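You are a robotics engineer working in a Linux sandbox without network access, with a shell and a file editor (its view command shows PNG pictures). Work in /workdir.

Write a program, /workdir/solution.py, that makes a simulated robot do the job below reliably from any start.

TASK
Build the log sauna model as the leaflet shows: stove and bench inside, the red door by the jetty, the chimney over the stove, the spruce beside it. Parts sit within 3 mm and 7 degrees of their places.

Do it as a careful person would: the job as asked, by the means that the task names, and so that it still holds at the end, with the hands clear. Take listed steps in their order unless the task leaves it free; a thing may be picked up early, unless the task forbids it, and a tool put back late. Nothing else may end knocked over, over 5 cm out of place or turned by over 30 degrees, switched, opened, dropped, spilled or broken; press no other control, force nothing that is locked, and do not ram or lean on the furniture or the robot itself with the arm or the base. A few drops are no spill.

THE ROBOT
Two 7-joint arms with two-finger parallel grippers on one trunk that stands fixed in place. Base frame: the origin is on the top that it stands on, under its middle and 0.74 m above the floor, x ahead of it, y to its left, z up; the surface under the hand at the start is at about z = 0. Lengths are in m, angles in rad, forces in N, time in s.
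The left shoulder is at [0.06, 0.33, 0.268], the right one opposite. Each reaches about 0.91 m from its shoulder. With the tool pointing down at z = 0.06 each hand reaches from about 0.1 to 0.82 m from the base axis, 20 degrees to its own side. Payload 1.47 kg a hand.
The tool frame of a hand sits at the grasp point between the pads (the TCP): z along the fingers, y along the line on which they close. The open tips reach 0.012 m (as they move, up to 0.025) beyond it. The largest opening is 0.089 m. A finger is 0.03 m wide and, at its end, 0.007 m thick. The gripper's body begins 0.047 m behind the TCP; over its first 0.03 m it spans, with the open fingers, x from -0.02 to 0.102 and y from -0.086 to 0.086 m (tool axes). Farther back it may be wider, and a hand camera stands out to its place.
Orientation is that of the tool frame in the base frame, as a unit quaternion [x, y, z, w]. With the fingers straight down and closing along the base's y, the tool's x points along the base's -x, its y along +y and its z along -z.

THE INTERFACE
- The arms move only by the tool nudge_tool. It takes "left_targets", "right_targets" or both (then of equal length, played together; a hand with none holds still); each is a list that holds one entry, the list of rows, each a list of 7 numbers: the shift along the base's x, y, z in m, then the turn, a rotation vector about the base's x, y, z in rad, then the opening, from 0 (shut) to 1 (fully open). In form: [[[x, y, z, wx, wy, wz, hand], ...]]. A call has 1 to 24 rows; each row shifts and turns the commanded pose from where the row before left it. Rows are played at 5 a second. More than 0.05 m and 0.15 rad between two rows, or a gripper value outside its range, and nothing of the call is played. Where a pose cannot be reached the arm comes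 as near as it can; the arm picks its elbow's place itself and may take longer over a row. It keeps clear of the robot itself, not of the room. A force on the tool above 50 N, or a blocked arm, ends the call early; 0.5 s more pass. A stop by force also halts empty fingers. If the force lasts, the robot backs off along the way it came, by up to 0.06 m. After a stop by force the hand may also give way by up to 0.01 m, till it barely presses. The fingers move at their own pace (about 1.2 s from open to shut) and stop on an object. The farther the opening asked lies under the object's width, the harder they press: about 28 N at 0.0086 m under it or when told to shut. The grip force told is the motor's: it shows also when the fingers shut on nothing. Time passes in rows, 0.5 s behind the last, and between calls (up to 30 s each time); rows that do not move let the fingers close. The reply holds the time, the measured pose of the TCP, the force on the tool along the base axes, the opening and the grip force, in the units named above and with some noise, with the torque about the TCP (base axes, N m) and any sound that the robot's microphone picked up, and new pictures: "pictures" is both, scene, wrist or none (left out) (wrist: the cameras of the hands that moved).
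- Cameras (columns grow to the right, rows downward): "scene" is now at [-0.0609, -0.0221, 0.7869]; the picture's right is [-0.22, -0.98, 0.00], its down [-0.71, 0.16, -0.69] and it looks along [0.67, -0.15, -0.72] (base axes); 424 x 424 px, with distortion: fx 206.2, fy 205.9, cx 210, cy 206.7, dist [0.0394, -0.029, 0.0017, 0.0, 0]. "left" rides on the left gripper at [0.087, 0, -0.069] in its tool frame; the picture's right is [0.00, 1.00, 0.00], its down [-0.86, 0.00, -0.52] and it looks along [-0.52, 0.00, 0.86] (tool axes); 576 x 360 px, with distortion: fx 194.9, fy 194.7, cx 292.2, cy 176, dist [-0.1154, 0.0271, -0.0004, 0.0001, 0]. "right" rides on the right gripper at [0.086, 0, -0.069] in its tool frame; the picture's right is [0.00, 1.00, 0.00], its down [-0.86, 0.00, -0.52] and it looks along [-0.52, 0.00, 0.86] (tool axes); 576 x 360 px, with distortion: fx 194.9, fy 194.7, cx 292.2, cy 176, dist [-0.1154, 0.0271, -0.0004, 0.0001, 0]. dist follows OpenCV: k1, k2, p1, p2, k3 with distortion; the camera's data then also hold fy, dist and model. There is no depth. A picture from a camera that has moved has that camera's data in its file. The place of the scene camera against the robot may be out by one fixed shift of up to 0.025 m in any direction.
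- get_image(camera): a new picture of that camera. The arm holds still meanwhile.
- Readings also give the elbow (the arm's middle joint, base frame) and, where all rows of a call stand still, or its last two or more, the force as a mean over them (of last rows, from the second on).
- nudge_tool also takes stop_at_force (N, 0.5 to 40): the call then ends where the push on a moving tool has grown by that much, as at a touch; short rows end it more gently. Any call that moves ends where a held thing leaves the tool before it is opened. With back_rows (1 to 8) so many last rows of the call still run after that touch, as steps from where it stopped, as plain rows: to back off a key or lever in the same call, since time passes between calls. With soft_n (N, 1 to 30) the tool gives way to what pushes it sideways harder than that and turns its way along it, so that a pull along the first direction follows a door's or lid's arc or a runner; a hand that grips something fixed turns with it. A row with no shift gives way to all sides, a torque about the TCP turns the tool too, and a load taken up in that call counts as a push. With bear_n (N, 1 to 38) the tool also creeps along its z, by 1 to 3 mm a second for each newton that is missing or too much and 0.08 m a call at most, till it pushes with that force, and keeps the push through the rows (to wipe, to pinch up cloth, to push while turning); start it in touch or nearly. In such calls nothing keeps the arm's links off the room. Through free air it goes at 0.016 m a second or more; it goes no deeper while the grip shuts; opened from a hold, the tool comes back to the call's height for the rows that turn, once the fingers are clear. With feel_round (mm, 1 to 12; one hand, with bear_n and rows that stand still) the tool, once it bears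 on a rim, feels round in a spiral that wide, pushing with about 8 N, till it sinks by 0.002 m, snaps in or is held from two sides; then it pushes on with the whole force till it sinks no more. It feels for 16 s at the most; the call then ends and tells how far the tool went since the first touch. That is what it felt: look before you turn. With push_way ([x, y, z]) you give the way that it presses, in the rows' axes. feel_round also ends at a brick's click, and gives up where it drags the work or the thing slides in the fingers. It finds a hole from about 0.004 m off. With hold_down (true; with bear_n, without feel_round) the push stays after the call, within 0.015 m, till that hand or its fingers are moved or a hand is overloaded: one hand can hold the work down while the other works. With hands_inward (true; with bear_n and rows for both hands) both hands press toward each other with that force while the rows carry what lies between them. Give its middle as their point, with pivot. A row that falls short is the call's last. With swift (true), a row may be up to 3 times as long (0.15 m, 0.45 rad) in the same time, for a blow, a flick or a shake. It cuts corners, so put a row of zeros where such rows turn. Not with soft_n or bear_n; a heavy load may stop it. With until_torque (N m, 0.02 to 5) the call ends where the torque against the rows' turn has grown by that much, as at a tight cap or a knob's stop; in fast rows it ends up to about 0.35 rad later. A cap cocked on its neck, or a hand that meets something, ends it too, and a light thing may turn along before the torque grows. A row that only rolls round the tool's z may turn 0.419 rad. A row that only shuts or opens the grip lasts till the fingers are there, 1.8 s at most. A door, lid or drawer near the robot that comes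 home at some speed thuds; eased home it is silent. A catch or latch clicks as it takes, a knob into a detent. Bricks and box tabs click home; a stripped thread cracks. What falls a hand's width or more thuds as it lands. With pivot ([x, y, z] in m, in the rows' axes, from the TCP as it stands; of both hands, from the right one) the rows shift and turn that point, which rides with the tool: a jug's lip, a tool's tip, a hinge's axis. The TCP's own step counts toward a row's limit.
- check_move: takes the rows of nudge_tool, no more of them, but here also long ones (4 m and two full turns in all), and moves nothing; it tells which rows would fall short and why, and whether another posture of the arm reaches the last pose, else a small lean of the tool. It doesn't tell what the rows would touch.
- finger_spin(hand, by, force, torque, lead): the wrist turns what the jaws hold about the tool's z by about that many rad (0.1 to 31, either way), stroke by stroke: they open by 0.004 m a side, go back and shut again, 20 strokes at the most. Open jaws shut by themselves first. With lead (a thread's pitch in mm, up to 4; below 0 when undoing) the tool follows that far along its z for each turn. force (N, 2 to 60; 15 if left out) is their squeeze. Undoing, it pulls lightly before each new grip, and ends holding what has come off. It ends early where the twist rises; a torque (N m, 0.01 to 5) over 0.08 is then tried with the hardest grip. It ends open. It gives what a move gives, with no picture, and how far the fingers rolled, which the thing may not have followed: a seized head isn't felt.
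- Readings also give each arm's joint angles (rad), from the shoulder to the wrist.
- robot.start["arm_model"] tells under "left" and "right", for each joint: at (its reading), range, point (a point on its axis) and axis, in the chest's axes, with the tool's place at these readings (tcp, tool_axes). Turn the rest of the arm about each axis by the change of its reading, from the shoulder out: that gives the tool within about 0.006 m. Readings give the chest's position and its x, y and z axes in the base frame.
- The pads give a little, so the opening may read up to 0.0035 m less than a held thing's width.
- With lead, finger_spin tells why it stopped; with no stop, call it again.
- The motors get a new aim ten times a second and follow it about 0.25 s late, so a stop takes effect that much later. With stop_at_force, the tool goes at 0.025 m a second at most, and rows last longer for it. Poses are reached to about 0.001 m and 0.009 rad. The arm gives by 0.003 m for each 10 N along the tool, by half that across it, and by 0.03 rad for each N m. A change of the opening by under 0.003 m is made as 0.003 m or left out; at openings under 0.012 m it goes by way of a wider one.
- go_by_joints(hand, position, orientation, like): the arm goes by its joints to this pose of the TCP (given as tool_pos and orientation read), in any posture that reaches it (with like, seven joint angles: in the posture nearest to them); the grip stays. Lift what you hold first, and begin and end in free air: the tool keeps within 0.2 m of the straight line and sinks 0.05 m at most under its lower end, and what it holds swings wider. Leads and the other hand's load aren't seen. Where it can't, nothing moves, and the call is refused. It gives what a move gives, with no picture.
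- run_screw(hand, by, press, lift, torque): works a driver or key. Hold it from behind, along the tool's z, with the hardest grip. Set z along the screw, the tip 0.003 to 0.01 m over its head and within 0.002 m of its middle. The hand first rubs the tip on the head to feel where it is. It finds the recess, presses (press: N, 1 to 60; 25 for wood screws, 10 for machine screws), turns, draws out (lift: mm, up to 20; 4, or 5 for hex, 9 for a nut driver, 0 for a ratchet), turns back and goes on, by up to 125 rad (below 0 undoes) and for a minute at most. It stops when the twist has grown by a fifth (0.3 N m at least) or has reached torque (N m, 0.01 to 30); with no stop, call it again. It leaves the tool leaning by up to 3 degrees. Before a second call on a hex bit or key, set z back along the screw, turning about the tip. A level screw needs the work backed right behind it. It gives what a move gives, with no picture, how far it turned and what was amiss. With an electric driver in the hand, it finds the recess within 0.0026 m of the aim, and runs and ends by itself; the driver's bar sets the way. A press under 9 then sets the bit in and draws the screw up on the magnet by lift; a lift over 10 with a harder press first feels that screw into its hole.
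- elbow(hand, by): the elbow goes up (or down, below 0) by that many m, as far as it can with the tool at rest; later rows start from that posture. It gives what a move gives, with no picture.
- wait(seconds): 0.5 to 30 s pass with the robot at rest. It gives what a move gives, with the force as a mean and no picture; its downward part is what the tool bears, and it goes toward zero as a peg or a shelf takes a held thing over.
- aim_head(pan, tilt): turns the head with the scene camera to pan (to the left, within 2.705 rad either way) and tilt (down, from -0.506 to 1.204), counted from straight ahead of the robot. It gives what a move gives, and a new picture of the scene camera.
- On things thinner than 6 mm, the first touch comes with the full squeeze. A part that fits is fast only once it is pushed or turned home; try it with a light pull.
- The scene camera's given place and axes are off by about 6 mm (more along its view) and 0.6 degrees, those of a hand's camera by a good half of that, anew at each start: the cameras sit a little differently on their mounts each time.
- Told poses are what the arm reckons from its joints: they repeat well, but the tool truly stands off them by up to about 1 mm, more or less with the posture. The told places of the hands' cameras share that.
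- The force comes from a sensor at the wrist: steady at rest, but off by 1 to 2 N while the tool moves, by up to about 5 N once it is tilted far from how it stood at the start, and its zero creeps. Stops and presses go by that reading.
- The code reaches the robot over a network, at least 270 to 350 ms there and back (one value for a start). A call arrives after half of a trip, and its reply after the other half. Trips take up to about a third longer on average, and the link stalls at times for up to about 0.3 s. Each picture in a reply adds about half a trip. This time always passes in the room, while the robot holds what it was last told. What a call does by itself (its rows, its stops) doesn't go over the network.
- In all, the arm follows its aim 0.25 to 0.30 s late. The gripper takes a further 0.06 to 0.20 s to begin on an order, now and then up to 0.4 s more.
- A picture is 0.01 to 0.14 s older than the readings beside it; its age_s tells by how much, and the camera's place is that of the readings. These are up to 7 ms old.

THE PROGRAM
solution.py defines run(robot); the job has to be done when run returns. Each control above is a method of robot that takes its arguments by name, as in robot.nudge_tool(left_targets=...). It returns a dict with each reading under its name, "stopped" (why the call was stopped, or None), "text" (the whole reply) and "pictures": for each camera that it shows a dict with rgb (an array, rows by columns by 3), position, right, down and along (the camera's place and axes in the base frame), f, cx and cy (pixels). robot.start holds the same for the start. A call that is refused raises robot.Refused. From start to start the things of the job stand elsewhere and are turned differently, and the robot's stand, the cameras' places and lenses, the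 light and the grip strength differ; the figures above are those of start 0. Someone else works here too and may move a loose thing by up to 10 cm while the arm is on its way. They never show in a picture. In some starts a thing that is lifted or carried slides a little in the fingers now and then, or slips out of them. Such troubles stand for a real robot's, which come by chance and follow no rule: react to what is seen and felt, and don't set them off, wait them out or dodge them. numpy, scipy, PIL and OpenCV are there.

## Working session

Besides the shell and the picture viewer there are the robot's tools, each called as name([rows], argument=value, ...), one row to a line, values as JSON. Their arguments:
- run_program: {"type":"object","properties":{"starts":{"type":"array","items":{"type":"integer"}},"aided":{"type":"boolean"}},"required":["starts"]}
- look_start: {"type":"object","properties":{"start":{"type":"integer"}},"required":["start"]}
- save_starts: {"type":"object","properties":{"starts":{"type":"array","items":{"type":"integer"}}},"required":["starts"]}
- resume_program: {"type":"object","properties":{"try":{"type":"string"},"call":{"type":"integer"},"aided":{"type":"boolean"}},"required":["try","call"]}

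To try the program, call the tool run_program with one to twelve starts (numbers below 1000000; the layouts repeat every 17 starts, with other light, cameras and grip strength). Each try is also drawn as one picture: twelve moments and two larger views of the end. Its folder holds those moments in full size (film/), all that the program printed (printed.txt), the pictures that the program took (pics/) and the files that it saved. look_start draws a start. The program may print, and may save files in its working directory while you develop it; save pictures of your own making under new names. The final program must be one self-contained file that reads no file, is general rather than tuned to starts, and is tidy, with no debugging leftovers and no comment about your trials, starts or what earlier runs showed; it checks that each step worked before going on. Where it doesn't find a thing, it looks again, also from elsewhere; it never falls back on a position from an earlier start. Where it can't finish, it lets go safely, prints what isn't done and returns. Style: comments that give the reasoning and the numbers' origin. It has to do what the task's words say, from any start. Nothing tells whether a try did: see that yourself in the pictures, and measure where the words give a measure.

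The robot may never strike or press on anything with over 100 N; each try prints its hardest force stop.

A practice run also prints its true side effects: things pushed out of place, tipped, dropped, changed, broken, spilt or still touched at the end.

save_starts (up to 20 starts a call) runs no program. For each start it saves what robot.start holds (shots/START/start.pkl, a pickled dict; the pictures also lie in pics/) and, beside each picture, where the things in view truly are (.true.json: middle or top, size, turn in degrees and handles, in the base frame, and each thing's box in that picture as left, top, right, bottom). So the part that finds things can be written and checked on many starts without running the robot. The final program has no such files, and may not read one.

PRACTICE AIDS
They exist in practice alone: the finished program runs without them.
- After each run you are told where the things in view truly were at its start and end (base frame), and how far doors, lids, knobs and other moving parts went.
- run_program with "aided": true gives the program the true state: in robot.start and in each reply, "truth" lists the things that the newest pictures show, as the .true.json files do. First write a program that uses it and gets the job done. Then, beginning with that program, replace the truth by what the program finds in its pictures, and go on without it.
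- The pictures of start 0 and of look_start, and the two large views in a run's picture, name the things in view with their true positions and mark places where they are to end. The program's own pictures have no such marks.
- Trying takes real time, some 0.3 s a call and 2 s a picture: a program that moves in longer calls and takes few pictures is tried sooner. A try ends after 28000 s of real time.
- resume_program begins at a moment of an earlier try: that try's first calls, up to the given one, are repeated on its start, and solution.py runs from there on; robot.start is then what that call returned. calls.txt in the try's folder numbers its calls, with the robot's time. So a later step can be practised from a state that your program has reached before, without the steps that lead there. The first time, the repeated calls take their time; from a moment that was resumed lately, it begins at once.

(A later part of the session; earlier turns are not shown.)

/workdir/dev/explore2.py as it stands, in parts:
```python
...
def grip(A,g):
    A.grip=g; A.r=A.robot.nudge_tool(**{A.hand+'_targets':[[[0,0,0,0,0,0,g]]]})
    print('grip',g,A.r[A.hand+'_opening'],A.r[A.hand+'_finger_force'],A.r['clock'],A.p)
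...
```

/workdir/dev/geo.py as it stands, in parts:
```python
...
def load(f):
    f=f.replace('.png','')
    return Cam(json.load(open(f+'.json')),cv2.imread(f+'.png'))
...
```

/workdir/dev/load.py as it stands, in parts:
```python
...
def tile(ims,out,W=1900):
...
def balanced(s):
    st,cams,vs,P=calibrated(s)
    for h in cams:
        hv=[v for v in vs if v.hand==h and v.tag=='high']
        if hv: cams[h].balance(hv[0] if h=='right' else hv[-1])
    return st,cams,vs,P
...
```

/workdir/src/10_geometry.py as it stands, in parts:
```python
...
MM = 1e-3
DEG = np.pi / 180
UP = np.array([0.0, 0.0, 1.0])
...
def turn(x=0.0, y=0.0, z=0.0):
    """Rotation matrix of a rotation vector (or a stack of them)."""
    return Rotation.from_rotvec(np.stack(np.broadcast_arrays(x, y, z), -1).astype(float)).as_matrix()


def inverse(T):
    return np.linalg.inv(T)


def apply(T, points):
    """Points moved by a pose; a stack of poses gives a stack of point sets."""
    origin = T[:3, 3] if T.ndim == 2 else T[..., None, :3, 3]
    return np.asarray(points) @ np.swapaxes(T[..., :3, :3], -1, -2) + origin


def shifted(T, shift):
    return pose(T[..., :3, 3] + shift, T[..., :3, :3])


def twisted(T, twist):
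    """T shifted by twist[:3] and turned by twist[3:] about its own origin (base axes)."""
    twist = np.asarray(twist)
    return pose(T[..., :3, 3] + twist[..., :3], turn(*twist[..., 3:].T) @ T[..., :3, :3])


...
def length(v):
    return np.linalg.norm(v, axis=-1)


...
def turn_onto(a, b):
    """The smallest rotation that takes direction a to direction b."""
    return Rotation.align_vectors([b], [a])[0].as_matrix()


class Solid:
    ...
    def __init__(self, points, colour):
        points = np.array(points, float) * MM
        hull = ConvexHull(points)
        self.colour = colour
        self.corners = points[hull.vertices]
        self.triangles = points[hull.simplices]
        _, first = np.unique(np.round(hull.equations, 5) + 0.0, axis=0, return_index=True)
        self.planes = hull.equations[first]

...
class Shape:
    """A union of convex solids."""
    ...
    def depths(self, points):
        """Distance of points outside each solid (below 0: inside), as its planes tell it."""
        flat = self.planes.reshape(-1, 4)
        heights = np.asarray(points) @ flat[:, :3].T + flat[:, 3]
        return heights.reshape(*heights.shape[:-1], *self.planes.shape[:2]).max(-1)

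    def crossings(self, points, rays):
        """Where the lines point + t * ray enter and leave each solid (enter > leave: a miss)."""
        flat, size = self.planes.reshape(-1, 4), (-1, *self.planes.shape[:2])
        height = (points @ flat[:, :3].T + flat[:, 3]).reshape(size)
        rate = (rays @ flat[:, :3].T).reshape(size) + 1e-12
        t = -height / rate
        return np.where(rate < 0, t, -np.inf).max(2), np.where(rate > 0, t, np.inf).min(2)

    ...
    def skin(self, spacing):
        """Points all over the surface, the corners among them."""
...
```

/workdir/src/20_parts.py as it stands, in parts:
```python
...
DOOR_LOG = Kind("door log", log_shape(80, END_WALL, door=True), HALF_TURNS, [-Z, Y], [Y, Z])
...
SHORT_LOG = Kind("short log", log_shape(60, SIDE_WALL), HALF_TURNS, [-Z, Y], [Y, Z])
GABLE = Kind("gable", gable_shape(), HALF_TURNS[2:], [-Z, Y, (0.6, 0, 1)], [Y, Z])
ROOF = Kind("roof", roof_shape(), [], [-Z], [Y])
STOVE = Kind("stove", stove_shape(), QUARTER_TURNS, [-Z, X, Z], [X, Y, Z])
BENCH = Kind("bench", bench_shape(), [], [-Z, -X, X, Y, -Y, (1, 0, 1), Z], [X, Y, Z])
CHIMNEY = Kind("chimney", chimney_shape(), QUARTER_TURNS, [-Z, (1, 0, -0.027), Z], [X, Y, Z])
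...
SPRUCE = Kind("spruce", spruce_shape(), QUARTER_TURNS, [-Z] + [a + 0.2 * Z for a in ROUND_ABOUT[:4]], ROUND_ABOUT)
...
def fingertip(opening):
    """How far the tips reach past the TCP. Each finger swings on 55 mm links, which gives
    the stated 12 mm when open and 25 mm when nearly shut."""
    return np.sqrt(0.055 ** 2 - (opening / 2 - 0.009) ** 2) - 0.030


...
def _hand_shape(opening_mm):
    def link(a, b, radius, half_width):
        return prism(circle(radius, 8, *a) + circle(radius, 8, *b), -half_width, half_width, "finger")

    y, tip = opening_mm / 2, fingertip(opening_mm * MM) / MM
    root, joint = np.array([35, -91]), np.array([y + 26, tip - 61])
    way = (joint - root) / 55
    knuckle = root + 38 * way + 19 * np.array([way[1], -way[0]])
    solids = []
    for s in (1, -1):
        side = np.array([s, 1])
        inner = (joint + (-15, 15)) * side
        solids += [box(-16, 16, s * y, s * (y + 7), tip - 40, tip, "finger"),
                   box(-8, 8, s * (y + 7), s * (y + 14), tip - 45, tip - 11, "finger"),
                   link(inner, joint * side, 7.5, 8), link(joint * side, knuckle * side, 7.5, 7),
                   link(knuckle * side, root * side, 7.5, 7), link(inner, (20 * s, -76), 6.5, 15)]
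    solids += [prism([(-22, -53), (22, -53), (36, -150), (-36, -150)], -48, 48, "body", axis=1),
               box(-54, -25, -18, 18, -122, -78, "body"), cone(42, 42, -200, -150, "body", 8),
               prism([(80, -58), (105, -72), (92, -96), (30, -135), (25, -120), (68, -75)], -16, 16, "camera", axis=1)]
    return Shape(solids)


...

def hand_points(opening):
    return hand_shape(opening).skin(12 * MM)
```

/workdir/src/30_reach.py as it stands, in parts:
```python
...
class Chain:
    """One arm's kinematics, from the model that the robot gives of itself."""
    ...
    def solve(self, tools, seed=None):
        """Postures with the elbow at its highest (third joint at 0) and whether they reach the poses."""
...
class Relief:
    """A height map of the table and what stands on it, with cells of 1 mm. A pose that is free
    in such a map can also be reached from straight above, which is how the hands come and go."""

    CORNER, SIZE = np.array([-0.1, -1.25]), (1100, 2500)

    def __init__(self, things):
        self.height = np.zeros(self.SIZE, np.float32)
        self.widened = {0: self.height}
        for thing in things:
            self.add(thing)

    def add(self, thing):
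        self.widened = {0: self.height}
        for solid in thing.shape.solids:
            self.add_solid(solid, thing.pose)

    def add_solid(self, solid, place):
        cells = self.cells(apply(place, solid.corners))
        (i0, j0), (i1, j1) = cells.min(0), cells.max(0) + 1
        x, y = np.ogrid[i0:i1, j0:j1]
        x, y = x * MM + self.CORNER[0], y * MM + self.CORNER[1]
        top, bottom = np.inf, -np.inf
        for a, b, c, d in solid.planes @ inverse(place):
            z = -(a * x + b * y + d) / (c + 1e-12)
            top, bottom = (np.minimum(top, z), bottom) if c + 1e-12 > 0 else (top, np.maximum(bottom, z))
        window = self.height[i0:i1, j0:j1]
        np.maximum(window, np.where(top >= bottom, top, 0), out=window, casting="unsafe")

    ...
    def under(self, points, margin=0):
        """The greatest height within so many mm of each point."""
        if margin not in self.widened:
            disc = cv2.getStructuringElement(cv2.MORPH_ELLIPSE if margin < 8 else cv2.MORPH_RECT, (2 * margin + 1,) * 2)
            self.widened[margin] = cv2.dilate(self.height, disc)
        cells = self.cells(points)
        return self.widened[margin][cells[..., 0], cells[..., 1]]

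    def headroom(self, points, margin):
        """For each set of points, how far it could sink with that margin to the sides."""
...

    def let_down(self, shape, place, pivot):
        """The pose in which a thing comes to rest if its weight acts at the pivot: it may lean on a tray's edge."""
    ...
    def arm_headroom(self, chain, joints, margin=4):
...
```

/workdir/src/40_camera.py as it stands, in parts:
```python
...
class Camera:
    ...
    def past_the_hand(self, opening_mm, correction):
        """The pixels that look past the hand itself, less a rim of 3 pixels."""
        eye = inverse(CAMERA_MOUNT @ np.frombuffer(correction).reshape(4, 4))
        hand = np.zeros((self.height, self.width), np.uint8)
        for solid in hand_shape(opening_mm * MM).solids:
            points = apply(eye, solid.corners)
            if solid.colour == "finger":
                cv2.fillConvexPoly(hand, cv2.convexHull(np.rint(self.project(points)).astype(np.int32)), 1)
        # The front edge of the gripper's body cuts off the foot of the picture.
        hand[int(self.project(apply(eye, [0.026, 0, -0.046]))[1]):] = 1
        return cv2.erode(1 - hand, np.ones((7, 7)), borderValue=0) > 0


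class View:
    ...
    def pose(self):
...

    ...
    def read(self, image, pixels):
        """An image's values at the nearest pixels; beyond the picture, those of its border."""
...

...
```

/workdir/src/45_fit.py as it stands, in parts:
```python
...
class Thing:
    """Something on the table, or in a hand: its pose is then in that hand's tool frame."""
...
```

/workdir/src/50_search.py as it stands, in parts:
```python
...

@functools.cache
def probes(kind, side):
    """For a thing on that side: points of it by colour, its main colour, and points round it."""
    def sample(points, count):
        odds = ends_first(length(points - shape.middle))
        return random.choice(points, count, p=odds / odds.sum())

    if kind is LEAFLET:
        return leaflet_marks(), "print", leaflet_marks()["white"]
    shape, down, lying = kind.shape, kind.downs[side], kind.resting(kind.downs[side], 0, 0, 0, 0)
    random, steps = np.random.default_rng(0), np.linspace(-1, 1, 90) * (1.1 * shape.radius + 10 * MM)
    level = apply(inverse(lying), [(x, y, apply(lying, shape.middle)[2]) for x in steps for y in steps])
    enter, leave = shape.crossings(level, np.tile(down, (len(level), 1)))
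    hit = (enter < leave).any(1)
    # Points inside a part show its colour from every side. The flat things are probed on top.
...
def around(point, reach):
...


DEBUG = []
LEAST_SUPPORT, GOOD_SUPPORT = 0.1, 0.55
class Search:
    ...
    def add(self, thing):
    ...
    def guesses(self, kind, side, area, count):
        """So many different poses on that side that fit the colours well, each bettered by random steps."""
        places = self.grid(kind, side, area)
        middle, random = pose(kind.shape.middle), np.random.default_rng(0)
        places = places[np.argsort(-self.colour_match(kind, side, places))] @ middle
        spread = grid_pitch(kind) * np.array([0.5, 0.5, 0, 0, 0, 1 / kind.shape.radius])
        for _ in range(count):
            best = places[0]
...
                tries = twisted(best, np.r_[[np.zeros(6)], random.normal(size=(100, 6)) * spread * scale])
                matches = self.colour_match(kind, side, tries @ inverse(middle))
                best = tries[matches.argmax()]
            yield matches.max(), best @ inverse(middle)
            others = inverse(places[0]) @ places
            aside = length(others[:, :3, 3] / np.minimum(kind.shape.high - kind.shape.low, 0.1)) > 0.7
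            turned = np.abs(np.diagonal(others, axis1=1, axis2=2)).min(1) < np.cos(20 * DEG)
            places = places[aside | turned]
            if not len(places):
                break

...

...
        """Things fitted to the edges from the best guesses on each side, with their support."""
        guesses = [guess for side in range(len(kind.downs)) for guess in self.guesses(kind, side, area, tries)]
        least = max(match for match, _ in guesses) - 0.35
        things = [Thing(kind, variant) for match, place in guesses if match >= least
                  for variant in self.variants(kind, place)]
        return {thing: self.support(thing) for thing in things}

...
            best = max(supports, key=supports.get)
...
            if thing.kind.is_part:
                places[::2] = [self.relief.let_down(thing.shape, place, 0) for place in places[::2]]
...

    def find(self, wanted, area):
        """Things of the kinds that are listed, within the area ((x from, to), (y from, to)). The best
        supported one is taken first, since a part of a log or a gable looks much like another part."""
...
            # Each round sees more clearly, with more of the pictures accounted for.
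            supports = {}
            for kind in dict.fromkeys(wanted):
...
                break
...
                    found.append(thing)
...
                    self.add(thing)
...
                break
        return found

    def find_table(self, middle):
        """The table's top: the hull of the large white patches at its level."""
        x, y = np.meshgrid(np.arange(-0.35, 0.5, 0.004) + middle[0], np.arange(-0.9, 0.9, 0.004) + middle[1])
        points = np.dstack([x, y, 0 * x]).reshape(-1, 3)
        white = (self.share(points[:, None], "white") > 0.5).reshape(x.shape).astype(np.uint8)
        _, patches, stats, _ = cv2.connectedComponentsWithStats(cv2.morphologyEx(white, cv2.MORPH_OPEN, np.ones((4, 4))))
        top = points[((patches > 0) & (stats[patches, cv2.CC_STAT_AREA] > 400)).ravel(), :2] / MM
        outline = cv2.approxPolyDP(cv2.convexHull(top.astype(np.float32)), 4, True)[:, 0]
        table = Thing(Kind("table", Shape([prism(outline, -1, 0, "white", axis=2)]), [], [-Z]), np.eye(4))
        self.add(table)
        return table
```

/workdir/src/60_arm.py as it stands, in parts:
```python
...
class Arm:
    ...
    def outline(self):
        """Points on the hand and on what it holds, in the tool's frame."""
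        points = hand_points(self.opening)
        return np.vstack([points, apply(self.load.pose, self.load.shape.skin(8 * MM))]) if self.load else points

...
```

```bash
cd /workdir && python3 - <<'E'
p='src/50_search.py'; s=open(p).read()
s=s.replace("for scale in (1, 0.6, 0.3):","for scale in (2.5, 1.5, 0.8, 0.4):")
s=s.replace("self.guesses(kind, side, area, count + 3)","self.guesses(kind, side, area, tries)").replace("def candidates(self, kind, area, count):","def candidates(self, kind, area, tries):")
a=s.index('    def shaken'); b=s.index('    def find_table')
s=s[:a]+'''    def bettered(self, thing, support):
        """The best of a doubtful fit and of fits begun near it, on all sides, with its support."""
        supports, random = {thing: support}, np.random.default_rng(0)
        if support < GOOD_SUPPORT and thing.shape.radius < 0.1:
            supports |= self.candidates(thing.kind, around(thing.middle, 10 * MM), 3 if len(thing.kind.downs) < 4 else 1)
        middle, size = pose(thing.shape.middle), thing.shape.high - thing.shape.low
        for _ in range(2 if support < GOOD_SUPPORT else support < 0.7):
            best = max(supports, key=supports.get)
            shifts = random.normal(size=(4, 3)) * (MM + np.minimum(size / 15, 8 * MM)) @ best.pose[:3, :3].T * [1, 1, 0]
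            turns = np.outer(random.normal(size=4), UP) * 6 * MM / thing.shape.radius
            places = twisted(best.pose @ middle, np.c_[shifts, turns]) @ inverse(middle)
            if thing.kind.is_part:
                places[::2] = [self.relief.let_down(thing.shape, place, 0) for place in places[::2]]
            supports |= {other: self.support(other) for other in (Thing(thing.kind, place) for place in places)}
        return max(supports.items(), key=lambda item: item[1])

    def find(self, wanted, area):
        """Things of the kinds that are listed, within the area ((x from, to), (y from, to)). The best
        supported one is taken first, since a part of a log or a gable looks much like another part."""
        found, wanted = [], list(wanted)
        while wanted:
            # Each round sees more clearly, with more of the pictures accounted for.
            supports = {}
            for kind in dict.fromkeys(wanted):
                supports |= self.candidates(kind, area, wanted.count(kind) + 3)
            ranked = sorted(supports.items(), key=lambda item: -item[1])
            good = [item for item in ranked if item[1] > GOOD_SUPPORT]
            if not good:
                good = [max((self.bettered(*item) for item in ranked[:2]), key=lambda item: item[1])]
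            if good[0][1] < LEAST_SUPPORT:
                break
            for thing, support in good:
                if thing.kind in wanted and all(other.shape.depths(apply(inverse(other.pose), thing.middle)).min() > 5 * MM
                                                for other in found):
                    thing, thing.support = self.bettered(thing, support) if support > GOOD_SUPPORT else (thing, support)
                    DEBUG.append([(thing.support, thing)])
                    found.append(thing)
                    wanted.remove(thing.kind)
                    self.add(thing)
            if not found:
                break
        return found

'''+s[b:]
s=s.replace("        while wanted:\n            # Each round","        for _ in range(len(wanted)):\n            # Each round").replace("            if not found:\n                break\n","            if not wanted:\n                break\n")
open(p,'w').write(s)
E
sed -i 's/(\[LONG_LOG\]\*6,A),(\[GABLE\]\*2+\[SHORT_LOG\]\*4,A),(\[BENCH\],A)/([LONG_LOG]*6+[GABLE]*2+[SHORT_LOG]*4+[BENCH],A)/' dev/t8.py
export OMP_NUM_THREADS=1 OPENBLAS_NUM_THREADS=1; python3 dev/t8.py 26 22 > /tmp/o1 2>&1 & python3 dev/t8.py 28 33 > /tmp/o2 2>&1; wait; cat /tmp/o1 /tmp/o2
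```

```text
-- 26 plinth [578, -156, 15] yaw 27 tilt 0
(5s)[0.42 leaflet [242, -205, 130] yaw -0 tilt 0] Traceback (most recent call last):
  File "/workdir/dev/t8.py", line 7, in <module>
    t0=time.time(); DEBUG.clear(); f=S.find(ks,area); print(f'({time.time()-t0:.0f}s)',end='')
                                     ~~~~~~^^^^^^^^^
  File "/workdir/src/50_search.py", line 245, in find
    thing, thing.support = self.bettered(thing, support) if support > GOOD_SUPPORT else (thing, support)
                           ~~~~~~~~~~~~~^^^^^^^^^^^^^^^^
  File "/workdir/src/50_search.py", line 217, in bettered
    for _ in range(2 if support < GOOD_SUPPORT else support < 0.7):
             ~~~~~^^^^^^^^^^^^^^^^^^^^^^^^^^^^^^^^^^^^^^^^^^^^^^^^
TypeError: 'numpy.bool' object cannot be interpreted as an integer
-- 28 plinth [594, -145, 15] yaw 172 tilt 0
(5s)[0.47 leaflet [243, -169, 130] yaw 2 tilt 0] Traceback (most recent call last):
  File "/workdir/dev/t8.py", line 7, in <module>
    t0=time.time(); DEBUG.clear(); f=S.find(ks,area); print(f'({time.time()-t0:.0f}s)',end='')
                                     ~~~~~~^^^^^^^^^
  File "/workdir/src/50_search.py", line 245, in find
    thing, thing.support = self.bettered(thing, support) if support > GOOD_SUPPORT else (thing, support)
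                           ~~~~~~~~~~~~~^^^^^^^^^^^^^^^^
  File "/workdir/src/50_search.py", line 217, in bettered
    for _ in range(2 if support < GOOD_SUPPORT else support < 0.7):
             ~~~~~^^^^^^^^^^^^^^^^^^^^^^^^^^^^^^^^^^^^^^^^^^^^^^^^
TypeError: 'numpy.bool' object cannot be interpreted as an integer
```

```bash
cd /workdir && sed -i 's/range(2 if support < GOOD_SUPPORT else support < 0.7)/range(int(support < GOOD_SUPPORT) + int(support < 0.7))/' src/50_search.py
python3 - <<'E'
p='/workdir/src/20_parts.py'; s=open(p).read()
s=s.replace('''tip - 40, tip, "finger"),''','''tip - 40, tip, "pad"),''').replace('''tip - 45, tip - 11, "finger"),''','''tip - 45, tip - 11, "pad"),''')
a=s.index('def hand_points')
s=s[:a]+'''@functools.cache
def _hand_points(opening_mm):
    solids = _hand_shape(opening_mm).solids
    pads = Shape([solid for solid in solids if solid.colour == "pad"]).skin(6 * MM)
    rest = Shape([solid for solid in solids if solid.colour != "pad"]).skin(14 * MM)
    return pads.astype(np.float32), rest.astype(np.float32)


def hand_points(opening):
    """Points on the fingers' ends, and points on the rest of the hand."""
    return _hand_points(round(opening / MM))


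'''
open(p,'w').write(s)
p='/workdir/src/40_camera.py'; s=open(p).read()
s=s.replace('if solid.colour == "finger":','if solid.colour in ("pad", "finger"):')
open(p,'w').write(s)
p='/workdir/src/60_arm.py'; s=open(p).read()
s=s.replace("points = hand_points(self.opening)","points = np.vstack(hand_points(self.opening))")
open(p,'w').write(s)
p='/workdir/src/30_reach.py'; s=open(p).read()
s=s.replace('''    CORNER, SIZE = np.array([-0.1, -1.25]), (1100, 2500)

    def __init__(self, things):
        self.height = np.zeros(self.SIZE, np.float32)
''','''    def __init__(self, things, area=((0.1, 0.85), (-1.2, 1.0)), floor=0.0):
        self.corner, self.floor = np.array(area)[:, 0], floor
        self.height = np.full(np.rint(np.ptp(area, axis=1) / MM).astype(int), floor, np.float32)
''')
s=s.replace("self.CORNER","self.corner").replace("np.where(top >= bottom, top, 0)","np.where(top >= bottom, top, self.floor)")
s=s.replace('''        return np.clip(np.rint((points[..., :2] - self.corner) / MM).astype(int), 0, np.subtract(self.SIZE, 1))
''','''        return [((points[..., k] - corner) / MM + 0.5).clip(0, size - 1).astype(int)
                for k, (corner, size) in enumerate(zip(self.corner.tolist(), self.height.shape))]
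''')
s=s.replace('''        cells = self.cells(apply(place, solid.corners))
        (i0, j0), (i1, j1) = cells.min(0), cells.max(0) + 1
''','''        (i0, i1), (j0, j1) = ((cells.min(), cells.max() + 1) for cells in self.cells(apply(place, solid.corners)))
''')
s=s.replace('''        cells = self.cells(points)
        return self.widened[margin][cells[..., 0], cells[..., 1]]
''','''        i, j = self.cells(points)
        return self.widened[margin].ravel()[i * self.height.shape[1] + j]
''')
open(p,'w').write(s)
E
cat > src/55_plan.py <<'E'
# ---------------------------------------------------------------------------
# Grips, and chains of them that take a part from where it lies to its place
# ---------------------------------------------------------------------------

# Ways to come at a part or to leave it: the play of each jaw and the room outside it (mm), and a cost.
JAW_PLAYS = ((7, 4, 0.0), (4, 3, 0.6), (2.5, 2, 1.5), (1.5, 1, 4.0))
HOVER = 0.045           # the hand stops this far above a grip or a place, to look
REGRIP_COST = 5.0       # setting a part down on the way is worth this much of a tight or slanted grip


@functools.cache
def grips(kind):
    """Grips on a part: the tool's pose in the part's frame, the width between the jaws, a cost, and
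    a number shared by those that come from the same direction."""
    shape, rows = kind.shape, []
    steps = np.arange(-shape.radius, shape.radius, MM)
    for number, axis in enumerate(kind.grip_axes):
        start = -Z if abs(axis[2]) < 0.5 else X
        cells = shape.middle + np.reshape(steps[:, None, None] * start + steps[:, None] * np.cross(axis, start), (-1, 3))
        enter, leave = shape.crossings(cells, np.tile(axis, (len(cells), 1)))
        hit = enter < leave
        near, far = np.where(hit, enter, np.inf).min(1), np.where(hit, leave, -np.inf).max(1)
        cells, near, far = cells[hit.any(1)] - shape.middle, near[hit.any(1)], far[hit.any(1)]
        for step in range(24):
            way = turn(*axis * step * 15 * DEG) @ start
            side = np.cross(axis, way)
            x, z = cells @ side, cells @ way
            for aside in np.arange(-4, 5) * (10 * MM if np.ptp(x) > 0.06 else 5 * MM):
                lane, wider_lane = np.abs(x - aside) < 16 * MM, np.abs(x - aside) < 18 * MM
                for tip in (z[lane].min() + np.array([6, 9, 12, 16, 21, 28, 36, 45]) * MM if lane.any() else ()):
                    between, about = lane & (z < tip), wider_lane & (z < tip + 2 * MM)
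                    low, high = near[between].min(), far[between].max()
                    # The jaws must meet faces or ridges. On a slope they would squeeze the part out.
                    if max(low - near[about].min(), far[about].max() - high) > 0.4 * MM or tip > z[lane].max() + 3 * MM:
                        continue
                    touched = between & (z > tip - 38 * MM) & (near < low + 0.6 * MM) & (far > high - 0.6 * MM)
                    if touched.sum() < 12 or high - low > 0.06:
                        continue
                    lever = length(cells[touched].mean(0) * [1, 1, 0.5])
                    cost = 30 / np.sqrt(touched.sum() + 20) + (lever / 0.03) ** 2 + abs(aside) / 0.05
                    tcp = shape.middle + aside * side + (low + high) / 2 * axis + (tip - fingertip(high - low)) * way
                    rows += [(pose(tcp, np.transpose([flip * side, flip * axis, way])), high - low, cost,
                              100 * number + 2 * step + (flip > 0)) for flip in (1, -1)]
    return SimpleNamespace(**dict(zip(("tool", "width", "cost", "direction"), map(np.array, zip(*rows)))))


def best_by_direction(kind, costs, count):
    """Numbers of the cheapest possible grips from each direction."""
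    direction = grips(kind).direction
    order = np.lexsort((costs, direction))
    rank = np.arange(len(order)) - np.searchsorted(direction[order], direction[order])
    return order[(rank < count) & np.isfinite(costs[order])]


@functools.lru_cache(maxsize=40)
def own_relief(kind, up):
    """The part alone, with this direction of it upward and its middle at the origin, and its pose there."""
    place = pose(rotation=turn_onto(up, UP)) @ pose(-kind.shape.middle)
    return Relief([Thing(kind, place)], around((0, 0), 0.14), floor=-1.0), place


def room_for_hand(kind, chosen, place, relief):
    """For the chosen grips on a part in this pose: the cost of the widest play that
    the surroundings and the part itself leave the jaws (inf: none), and that play."""
    table = grips(kind)
    own, own_place = own_relief(kind, tuple(place[2, :3].round(2)))
    costs, plays = np.full(len(chosen), np.inf), np.zeros(len(chosen))
    tools, own_tools = ((T @ table.tool[chosen]).astype(np.float32) for T in (place, own_place))
    widths = np.round(table.width[chosen] / MM) * MM
    # Slanted by more than 70 degrees, the hand's body meets the table before the fingers get anywhere.
    open_to_try = tools[:, 2, 2] < -np.cos(70 * DEG)
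    for width in np.unique(widths[open_to_try]):
        for play, room, cost in JAW_PLAYS:
            left = np.flatnonzero(open_to_try & (widths == width) & np.isinf(costs))
            opening = width + 2 * play * MM
            pads, rest = hand_points(opening)
            # The tips come forward as the jaws close.
            over_ground = 2 * MM + max(fingertip(width) - fingertip(opening), 0)
            for frames, ground, points, margin, least in (
                    (tools, relief, pads, room, over_ground), (own_tools, own, pads, int(play > 3), 0),
                    (tools, relief, rest, room + 3, 5 * MM), (own_tools, own, rest, 3, 2 * MM)):
                left = left[ground.headroom(apply(frames[left], points), margin) > least]
            costs[left], plays[left] = cost, play * MM
    return costs, plays


def posture_costs(chain, tools, relief):
    """How awkward it is for an arm to come down onto these poses (inf: it cannot)."""
    costs = np.full(len(tools), np.inf)
    near = np.flatnonzero(length(apply(tools, [[0, 0, -0.22]])[:, 0] - chain.shoulder) < 0.78)
    if len(near):
        joints, reaches = chain.solve(tools[near])
        near, joints = near[reaches], joints[reaches]
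    if len(near):
        above, reaches = chain.solve(shifted(tools[near], HOVER * UP), joints)
        clear = relief.arm_headroom(chain, joints)
        to_ends = np.minimum(joints - chain.low, chain.high - joints)
        slant = np.arccos(np.clip(-tools[near, 2, 2], -1, 1))
        cost = ((slant / (40 * DEG)) ** 2 + (np.maximum(1 - to_ends / 0.3, 0) ** 2).sum(1)
                + np.maximum(1 - clear / 0.025, 0) * 2 + np.maximum(np.abs(above - joints).max(1) - 0.25, 0) * 5)
        costs[near] = np.where(reaches & (clear > 0), cost, np.inf)
    return costs


class Station:
    """A pose of a part, and what it costs each arm to take it or to leave it there with each grip."""

    def __init__(self, kind, place, relief, arms, chosen=None):
        table = grips(kind)
        chosen = np.arange(len(table.cost)) if chosen is None else chosen
        self.pose, self.plays = place, np.zeros(len(table.cost), np.float32)
        self.costs = np.full((len(arms), len(table.cost)), np.inf, np.float32)
        room, self.plays[chosen] = room_for_hand(kind, chosen, place, relief)
        chosen, room = chosen[np.isfinite(room)], room[np.isfinite(room)]
        for costs, arm in zip(self.costs, arms):
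            costs[chosen] = room + arm.reluctance + posture_costs(arm.chain, place @ table.tool[chosen], relief)


def cheapest(stations):
    """For each arm and grip the lowest cost among the stations, and that station's number."""
    costs = np.array([station.costs for station in stations])
    return costs.min(0), costs.argmin(0)


def resting_places(kind, relief, table, arms, avoid):
    """Poses in which a part can be set down on the way: on a few flat and free spots that the arms reach well."""
    spots = np.array([(x, y, 0) for x in np.arange(0.42, 0.66, 0.01) for y in np.arange(-1.0, 0.8, 0.01)])
    spots = spots[table.shape.planes[0, :, :3].dot(spots.T).T.__add__(table.shape.planes[0, :, 3])[:, np.abs(table.shape.planes[0, :, 2]) < 0.5].max(1) < -0.1]
    return spots
E
python3 - <<'E'
exec(open('/workdir/dev/load.py').read())
print([len(p) for p in hand_points(0.03)])
for k in (DOOR_LOG,SHORT_LOG,GABLE,ROOF,STOVE,BENCH,CHIMNEY,SPRUCE):
    t0=time.time(); g=grips(k); print(k.name,len(g.cost),np.unique(np.round(g.width*1000)),g.cost.min().round(2),round(time.time()-t0,1))
st,cams,vs,P=balanced(17)
print(Chain(st,'right').low,Chain(st,'right').high)
E
```

```text
[332, 494]
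door log 5392 [14. 16. 19. 20.] 1.27 0.3
short log 5612 [ 9. 14. 20.] 1.14 0.3
gable 3626 [14. 43.] 0.87 0.2
roof 568 [12. 27.] 1.65 0.2
stove 7360 [22. 35.] 1.15 0.3
bench 8516 [14. 19. 26. 32. 44.] 1.12 0.3
chimney 7144 [18. 20. 40. 41.] 1.32 0.2
spruce 10972 [10. 11. 12. 13. 16. 17. 18. 20. 22. 23. 24. 27. 28. 29.] 2.61 0.7
[-2.754 -1.725 -2.754  0.6   -2.754 -1.358 -2.754] [2.754 1.759 2.754 2.859 2.754 2.807 2.754]
```

```bash
cd /workdir; wc -l src/*.py; cat src/10_geometry.py
```

```text
  197 src/10_geometry.py
  238 src/20_parts.py
  139 src/30_reach.py
  107 src/40_camera.py
  114 src/45_fit.py
  266 src/50_search.py
  129 src/55_plan.py
   93 src/60_arm.py
 1283 total
import functools
import itertools
from types import SimpleNamespace

import cv2
import numpy as np
from scipy.optimize import linprog
from scipy.spatial import ConvexHull
from scipy.spatial.transform import Rotation

MM = 1e-3
DEG = np.pi / 180
UP = np.array([0.0, 0.0, 1.0])


class Trouble(Exception):
    """A step did not work; the caller may look again and retry."""


# ---------------------------------------------------------------------------
# Poses (4 x 4 matrices) and convex bodies
# ---------------------------------------------------------------------------

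def pose(position=(0, 0, 0), rotation=np.eye(3)):
    """A pose, or a stack of poses from stacks of positions and rotations."""
    position, rotation = np.asarray(position, float), np.asarray(rotation, float)
    T = np.zeros(np.broadcast_shapes(position.shape[:-1], rotation.shape[:-2]) + (4, 4))
    T[..., :3, :3], T[..., :3, 3], T[..., 3, 3] = rotation, position, 1
    return T


def turn(x=0.0, y=0.0, z=0.0):
    """Rotation matrix of a rotation vector (or a stack of them)."""
    return Rotation.from_rotvec(np.stack(np.broadcast_arrays(x, y, z), -1).astype(float)).as_matrix()


def inverse(T):
    return np.linalg.inv(T)


def apply(T, points):
    """Points moved by a pose; a stack of poses gives a stack of point sets."""
    origin = T[:3, 3] if T.ndim == 2 else T[..., None, :3, 3]
    return np.asarray(points) @ np.swapaxes(T[..., :3, :3], -1, -2) + origin


def shifted(T, shift):
    return pose(T[..., :3, 3] + shift, T[..., :3, :3])


def twisted(T, twist):
    """T shifted by twist[:3] and turned by twist[3:] about its own origin (base axes)."""
    twist = np.asarray(twist)
    return pose(T[..., :3, 3] + twist[..., :3], turn(*twist[..., 3:].T) @ T[..., :3, :3])


def twist_between(A, B):
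    """The twist that takes pose A to pose B."""
    rotation = Rotation.from_matrix(B[..., :3, :3] @ np.swapaxes(A[..., :3, :3], -1, -2))
    return np.concatenate([B[..., :3, 3] - A[..., :3, 3], rotation.as_rotvec()], -1)


def gap(A, B):
    """Distance and angle between two poses."""
    twist = twist_between(A, B)
    return length(twist[..., :3]), length(twist[..., 3:])


def length(v):
    return np.linalg.norm(v, axis=-1)


def unit(v):
    return v / (length(v)[..., None] + 1e-12)


def turn_onto(a, b):
    """The smallest rotation that takes direction a to direction b."""
    return Rotation.align_vectors([b], [a])[0].as_matrix()


class Solid:
    """A convex body of one colour, from its corner points in mm."""

    def __init__(self, points, colour):
        points = np.array(points, float) * MM
        hull = ConvexHull(points)
        self.colour = colour
        self.corners = points[hull.vertices]
        self.triangles = points[hull.simplices]
        _, first = np.unique(np.round(hull.equations, 5) + 0.0, axis=0, return_index=True)
        self.planes = hull.equations[first]

    def edges(self):
        """Both ends and both face normals of each edge."""
        on_plane = np.abs(self.corners @ self.planes[:, :3].T + self.planes[:, 3]) < 1e-6
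        for a, b in itertools.combinations(range(len(self.corners)), 2):
            faces = np.flatnonzero(on_plane[a] & on_plane[b])
            if len(faces) == 2:
                yield self.corners[a], self.corners[b], *self.planes[faces, :3]


def box(x0, x1, y0, y1, z0, z1, colour):
    return Solid(list(itertools.product((x0, x1), (y0, y1), (z0, z1))), colour)


def prism(outline, start, end, colour, axis=0):
    """An outline drawn out along the given axis."""
    return Solid([np.insert(np.array(p, float), axis, s) for p in outline for s in (start, end)], colour)


def circle(radius, sides, x=0.0, y=0.0):
    angles = (np.arange(sides) + 0.5) * 2 * np.pi / sides
    return [(x + radius * np.cos(a), y + radius * np.sin(a)) for a in angles]


def cone(r0, r1, z0, z1, colour, sides=16, x=0.0, y=0.0):
    return Solid([(*p, z) for r, z in ((r0, z0), (r1, z1)) for p in circle(r, sides, x, y)], colour)


class Shape:
    """A union of convex solids."""

    def __init__(self, solids, spacing=2 * MM):
        self.solids, self.spacing = solids, spacing
        self.corners = np.vstack([s.corners for s in solids])
        self.low, self.high = self.corners.min(0), self.corners.max(0)
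        self.middle = (self.low + self.high) / 2
        self.radius = length(self.corners - self.middle).max()
        self.colours = np.array([s.colour for s in solids])
        most = max(len(s.planes) for s in solids)
        self.planes = np.array([np.resize(s.planes, (most, 4)) for s in solids])

    def depths(self, points):
        """Distance of points outside each solid (below 0: inside), as its planes tell it."""
        flat = self.planes.reshape(-1, 4)
        heights = np.asarray(points) @ flat[:, :3].T + flat[:, 3]
        return heights.reshape(*heights.shape[:-1], *self.planes.shape[:2]).max(-1)

    def crossings(self, points, rays):
        """Where the lines point + t * ray enter and leave each solid (enter > leave: a miss)."""
        flat, size = self.planes.reshape(-1, 4), (-1, *self.planes.shape[:2])
        height = (points @ flat[:, :3].T + flat[:, 3]).reshape(size)
        rate = (rays @ flat[:, :3].T).reshape(size) + 1e-12
        t = -height / rate
        return np.where(rate < 0, t, -np.inf).max(2), np.where(rate > 0, t, np.inf).min(2)

    def hides(self, points, eye):
        """Which of the points (own frame) lie behind this shape for the eye."""
        rays = eye - points
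        hidden = length(np.cross(self.middle - points, unit(rays))) < self.radius
        if hidden.any():
            enter, leave = self.crossings(points[hidden], rays[hidden])
            hidden[hidden] = (np.maximum(enter, 0) < np.minimum(leave, 1)).any(1)
        return hidden

    @functools.cache
    def skin(self, spacing):
        """Points all over the surface, the corners among them."""
        points = []
        for a, b, c in np.vstack([s.triangles for s in self.solids]):
            n = int(2 * max(length(b - a), length(c - a), length(c - b)) / spacing) + 1
            i, j = np.triu_indices(n + 1)
            points.append(a + np.outer(i, b - a) / n + np.outer(n - j, c - a) / n)
        points = np.vstack(points)
        _, first = np.unique(np.round(points / spacing), axis=0, return_index=True)
        points = np.unique(np.round(np.vstack([self.corners, points[first]]), 6), axis=0)
        return points[self.depths(points).min(1) > -0.1 * MM]

    def edges(self):
        """Points along the edges that a camera can see, each with its direction and its two faces."""
        rows = []
        for solid in self.solids:
            for a, b, n1, n2 in solid.edges():
                count = round(length(b - a) / self.spacing)
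                rows += [(a + (b - a) * (k + 0.5) / count, unit(b - a), n1, n2) for k in range(count)]
        point, along, n1, n2 = np.array(rows).transpose(1, 0, 2)
        # A small circle round the edge tells a true edge from a buried one
        # and from a flush joint between solids of one colour.
        angles = (np.arange(36) + 0.5) * np.pi / 18
        ring = np.cos(angles)[:, None] * n1[:, None] + np.sin(angles)[:, None] * np.cross(along, n1)[:, None]
        depth = np.stack([self.depths(point + 0.05 * MM * ring[:, k]) for k in range(36)], 1)
        filled = depth.min(2) < 0
        colour = np.unique(self.colours, return_inverse=True)[1][depth.argmin(2)]
        rim = filled & ~(np.roll(filled, 1, 1) & np.roll(filled, -1, 1))
        two_colours = np.where(rim, colour, -1).max(1) > np.where(rim, colour, 99).min(1)
        bend = np.abs(filled.sum(1) - 18) * 10 * DEG
        keep = (filled.sum(1) < 36) & ((bend > 15 * DEG) | two_colours)
        return SimpleNamespace(
            point=point[keep], along=along[keep], n1=n1[keep], n2=n2[keep],
            outward=unit(-(ring * filled[..., None]).sum(1))[keep],
            convex=filled.sum(1)[keep] < 17,
            # Chamfers and the facets of a round body show only where they form the outline.
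            sharp=((bend > 55 * DEG) | two_colours)[keep])
```

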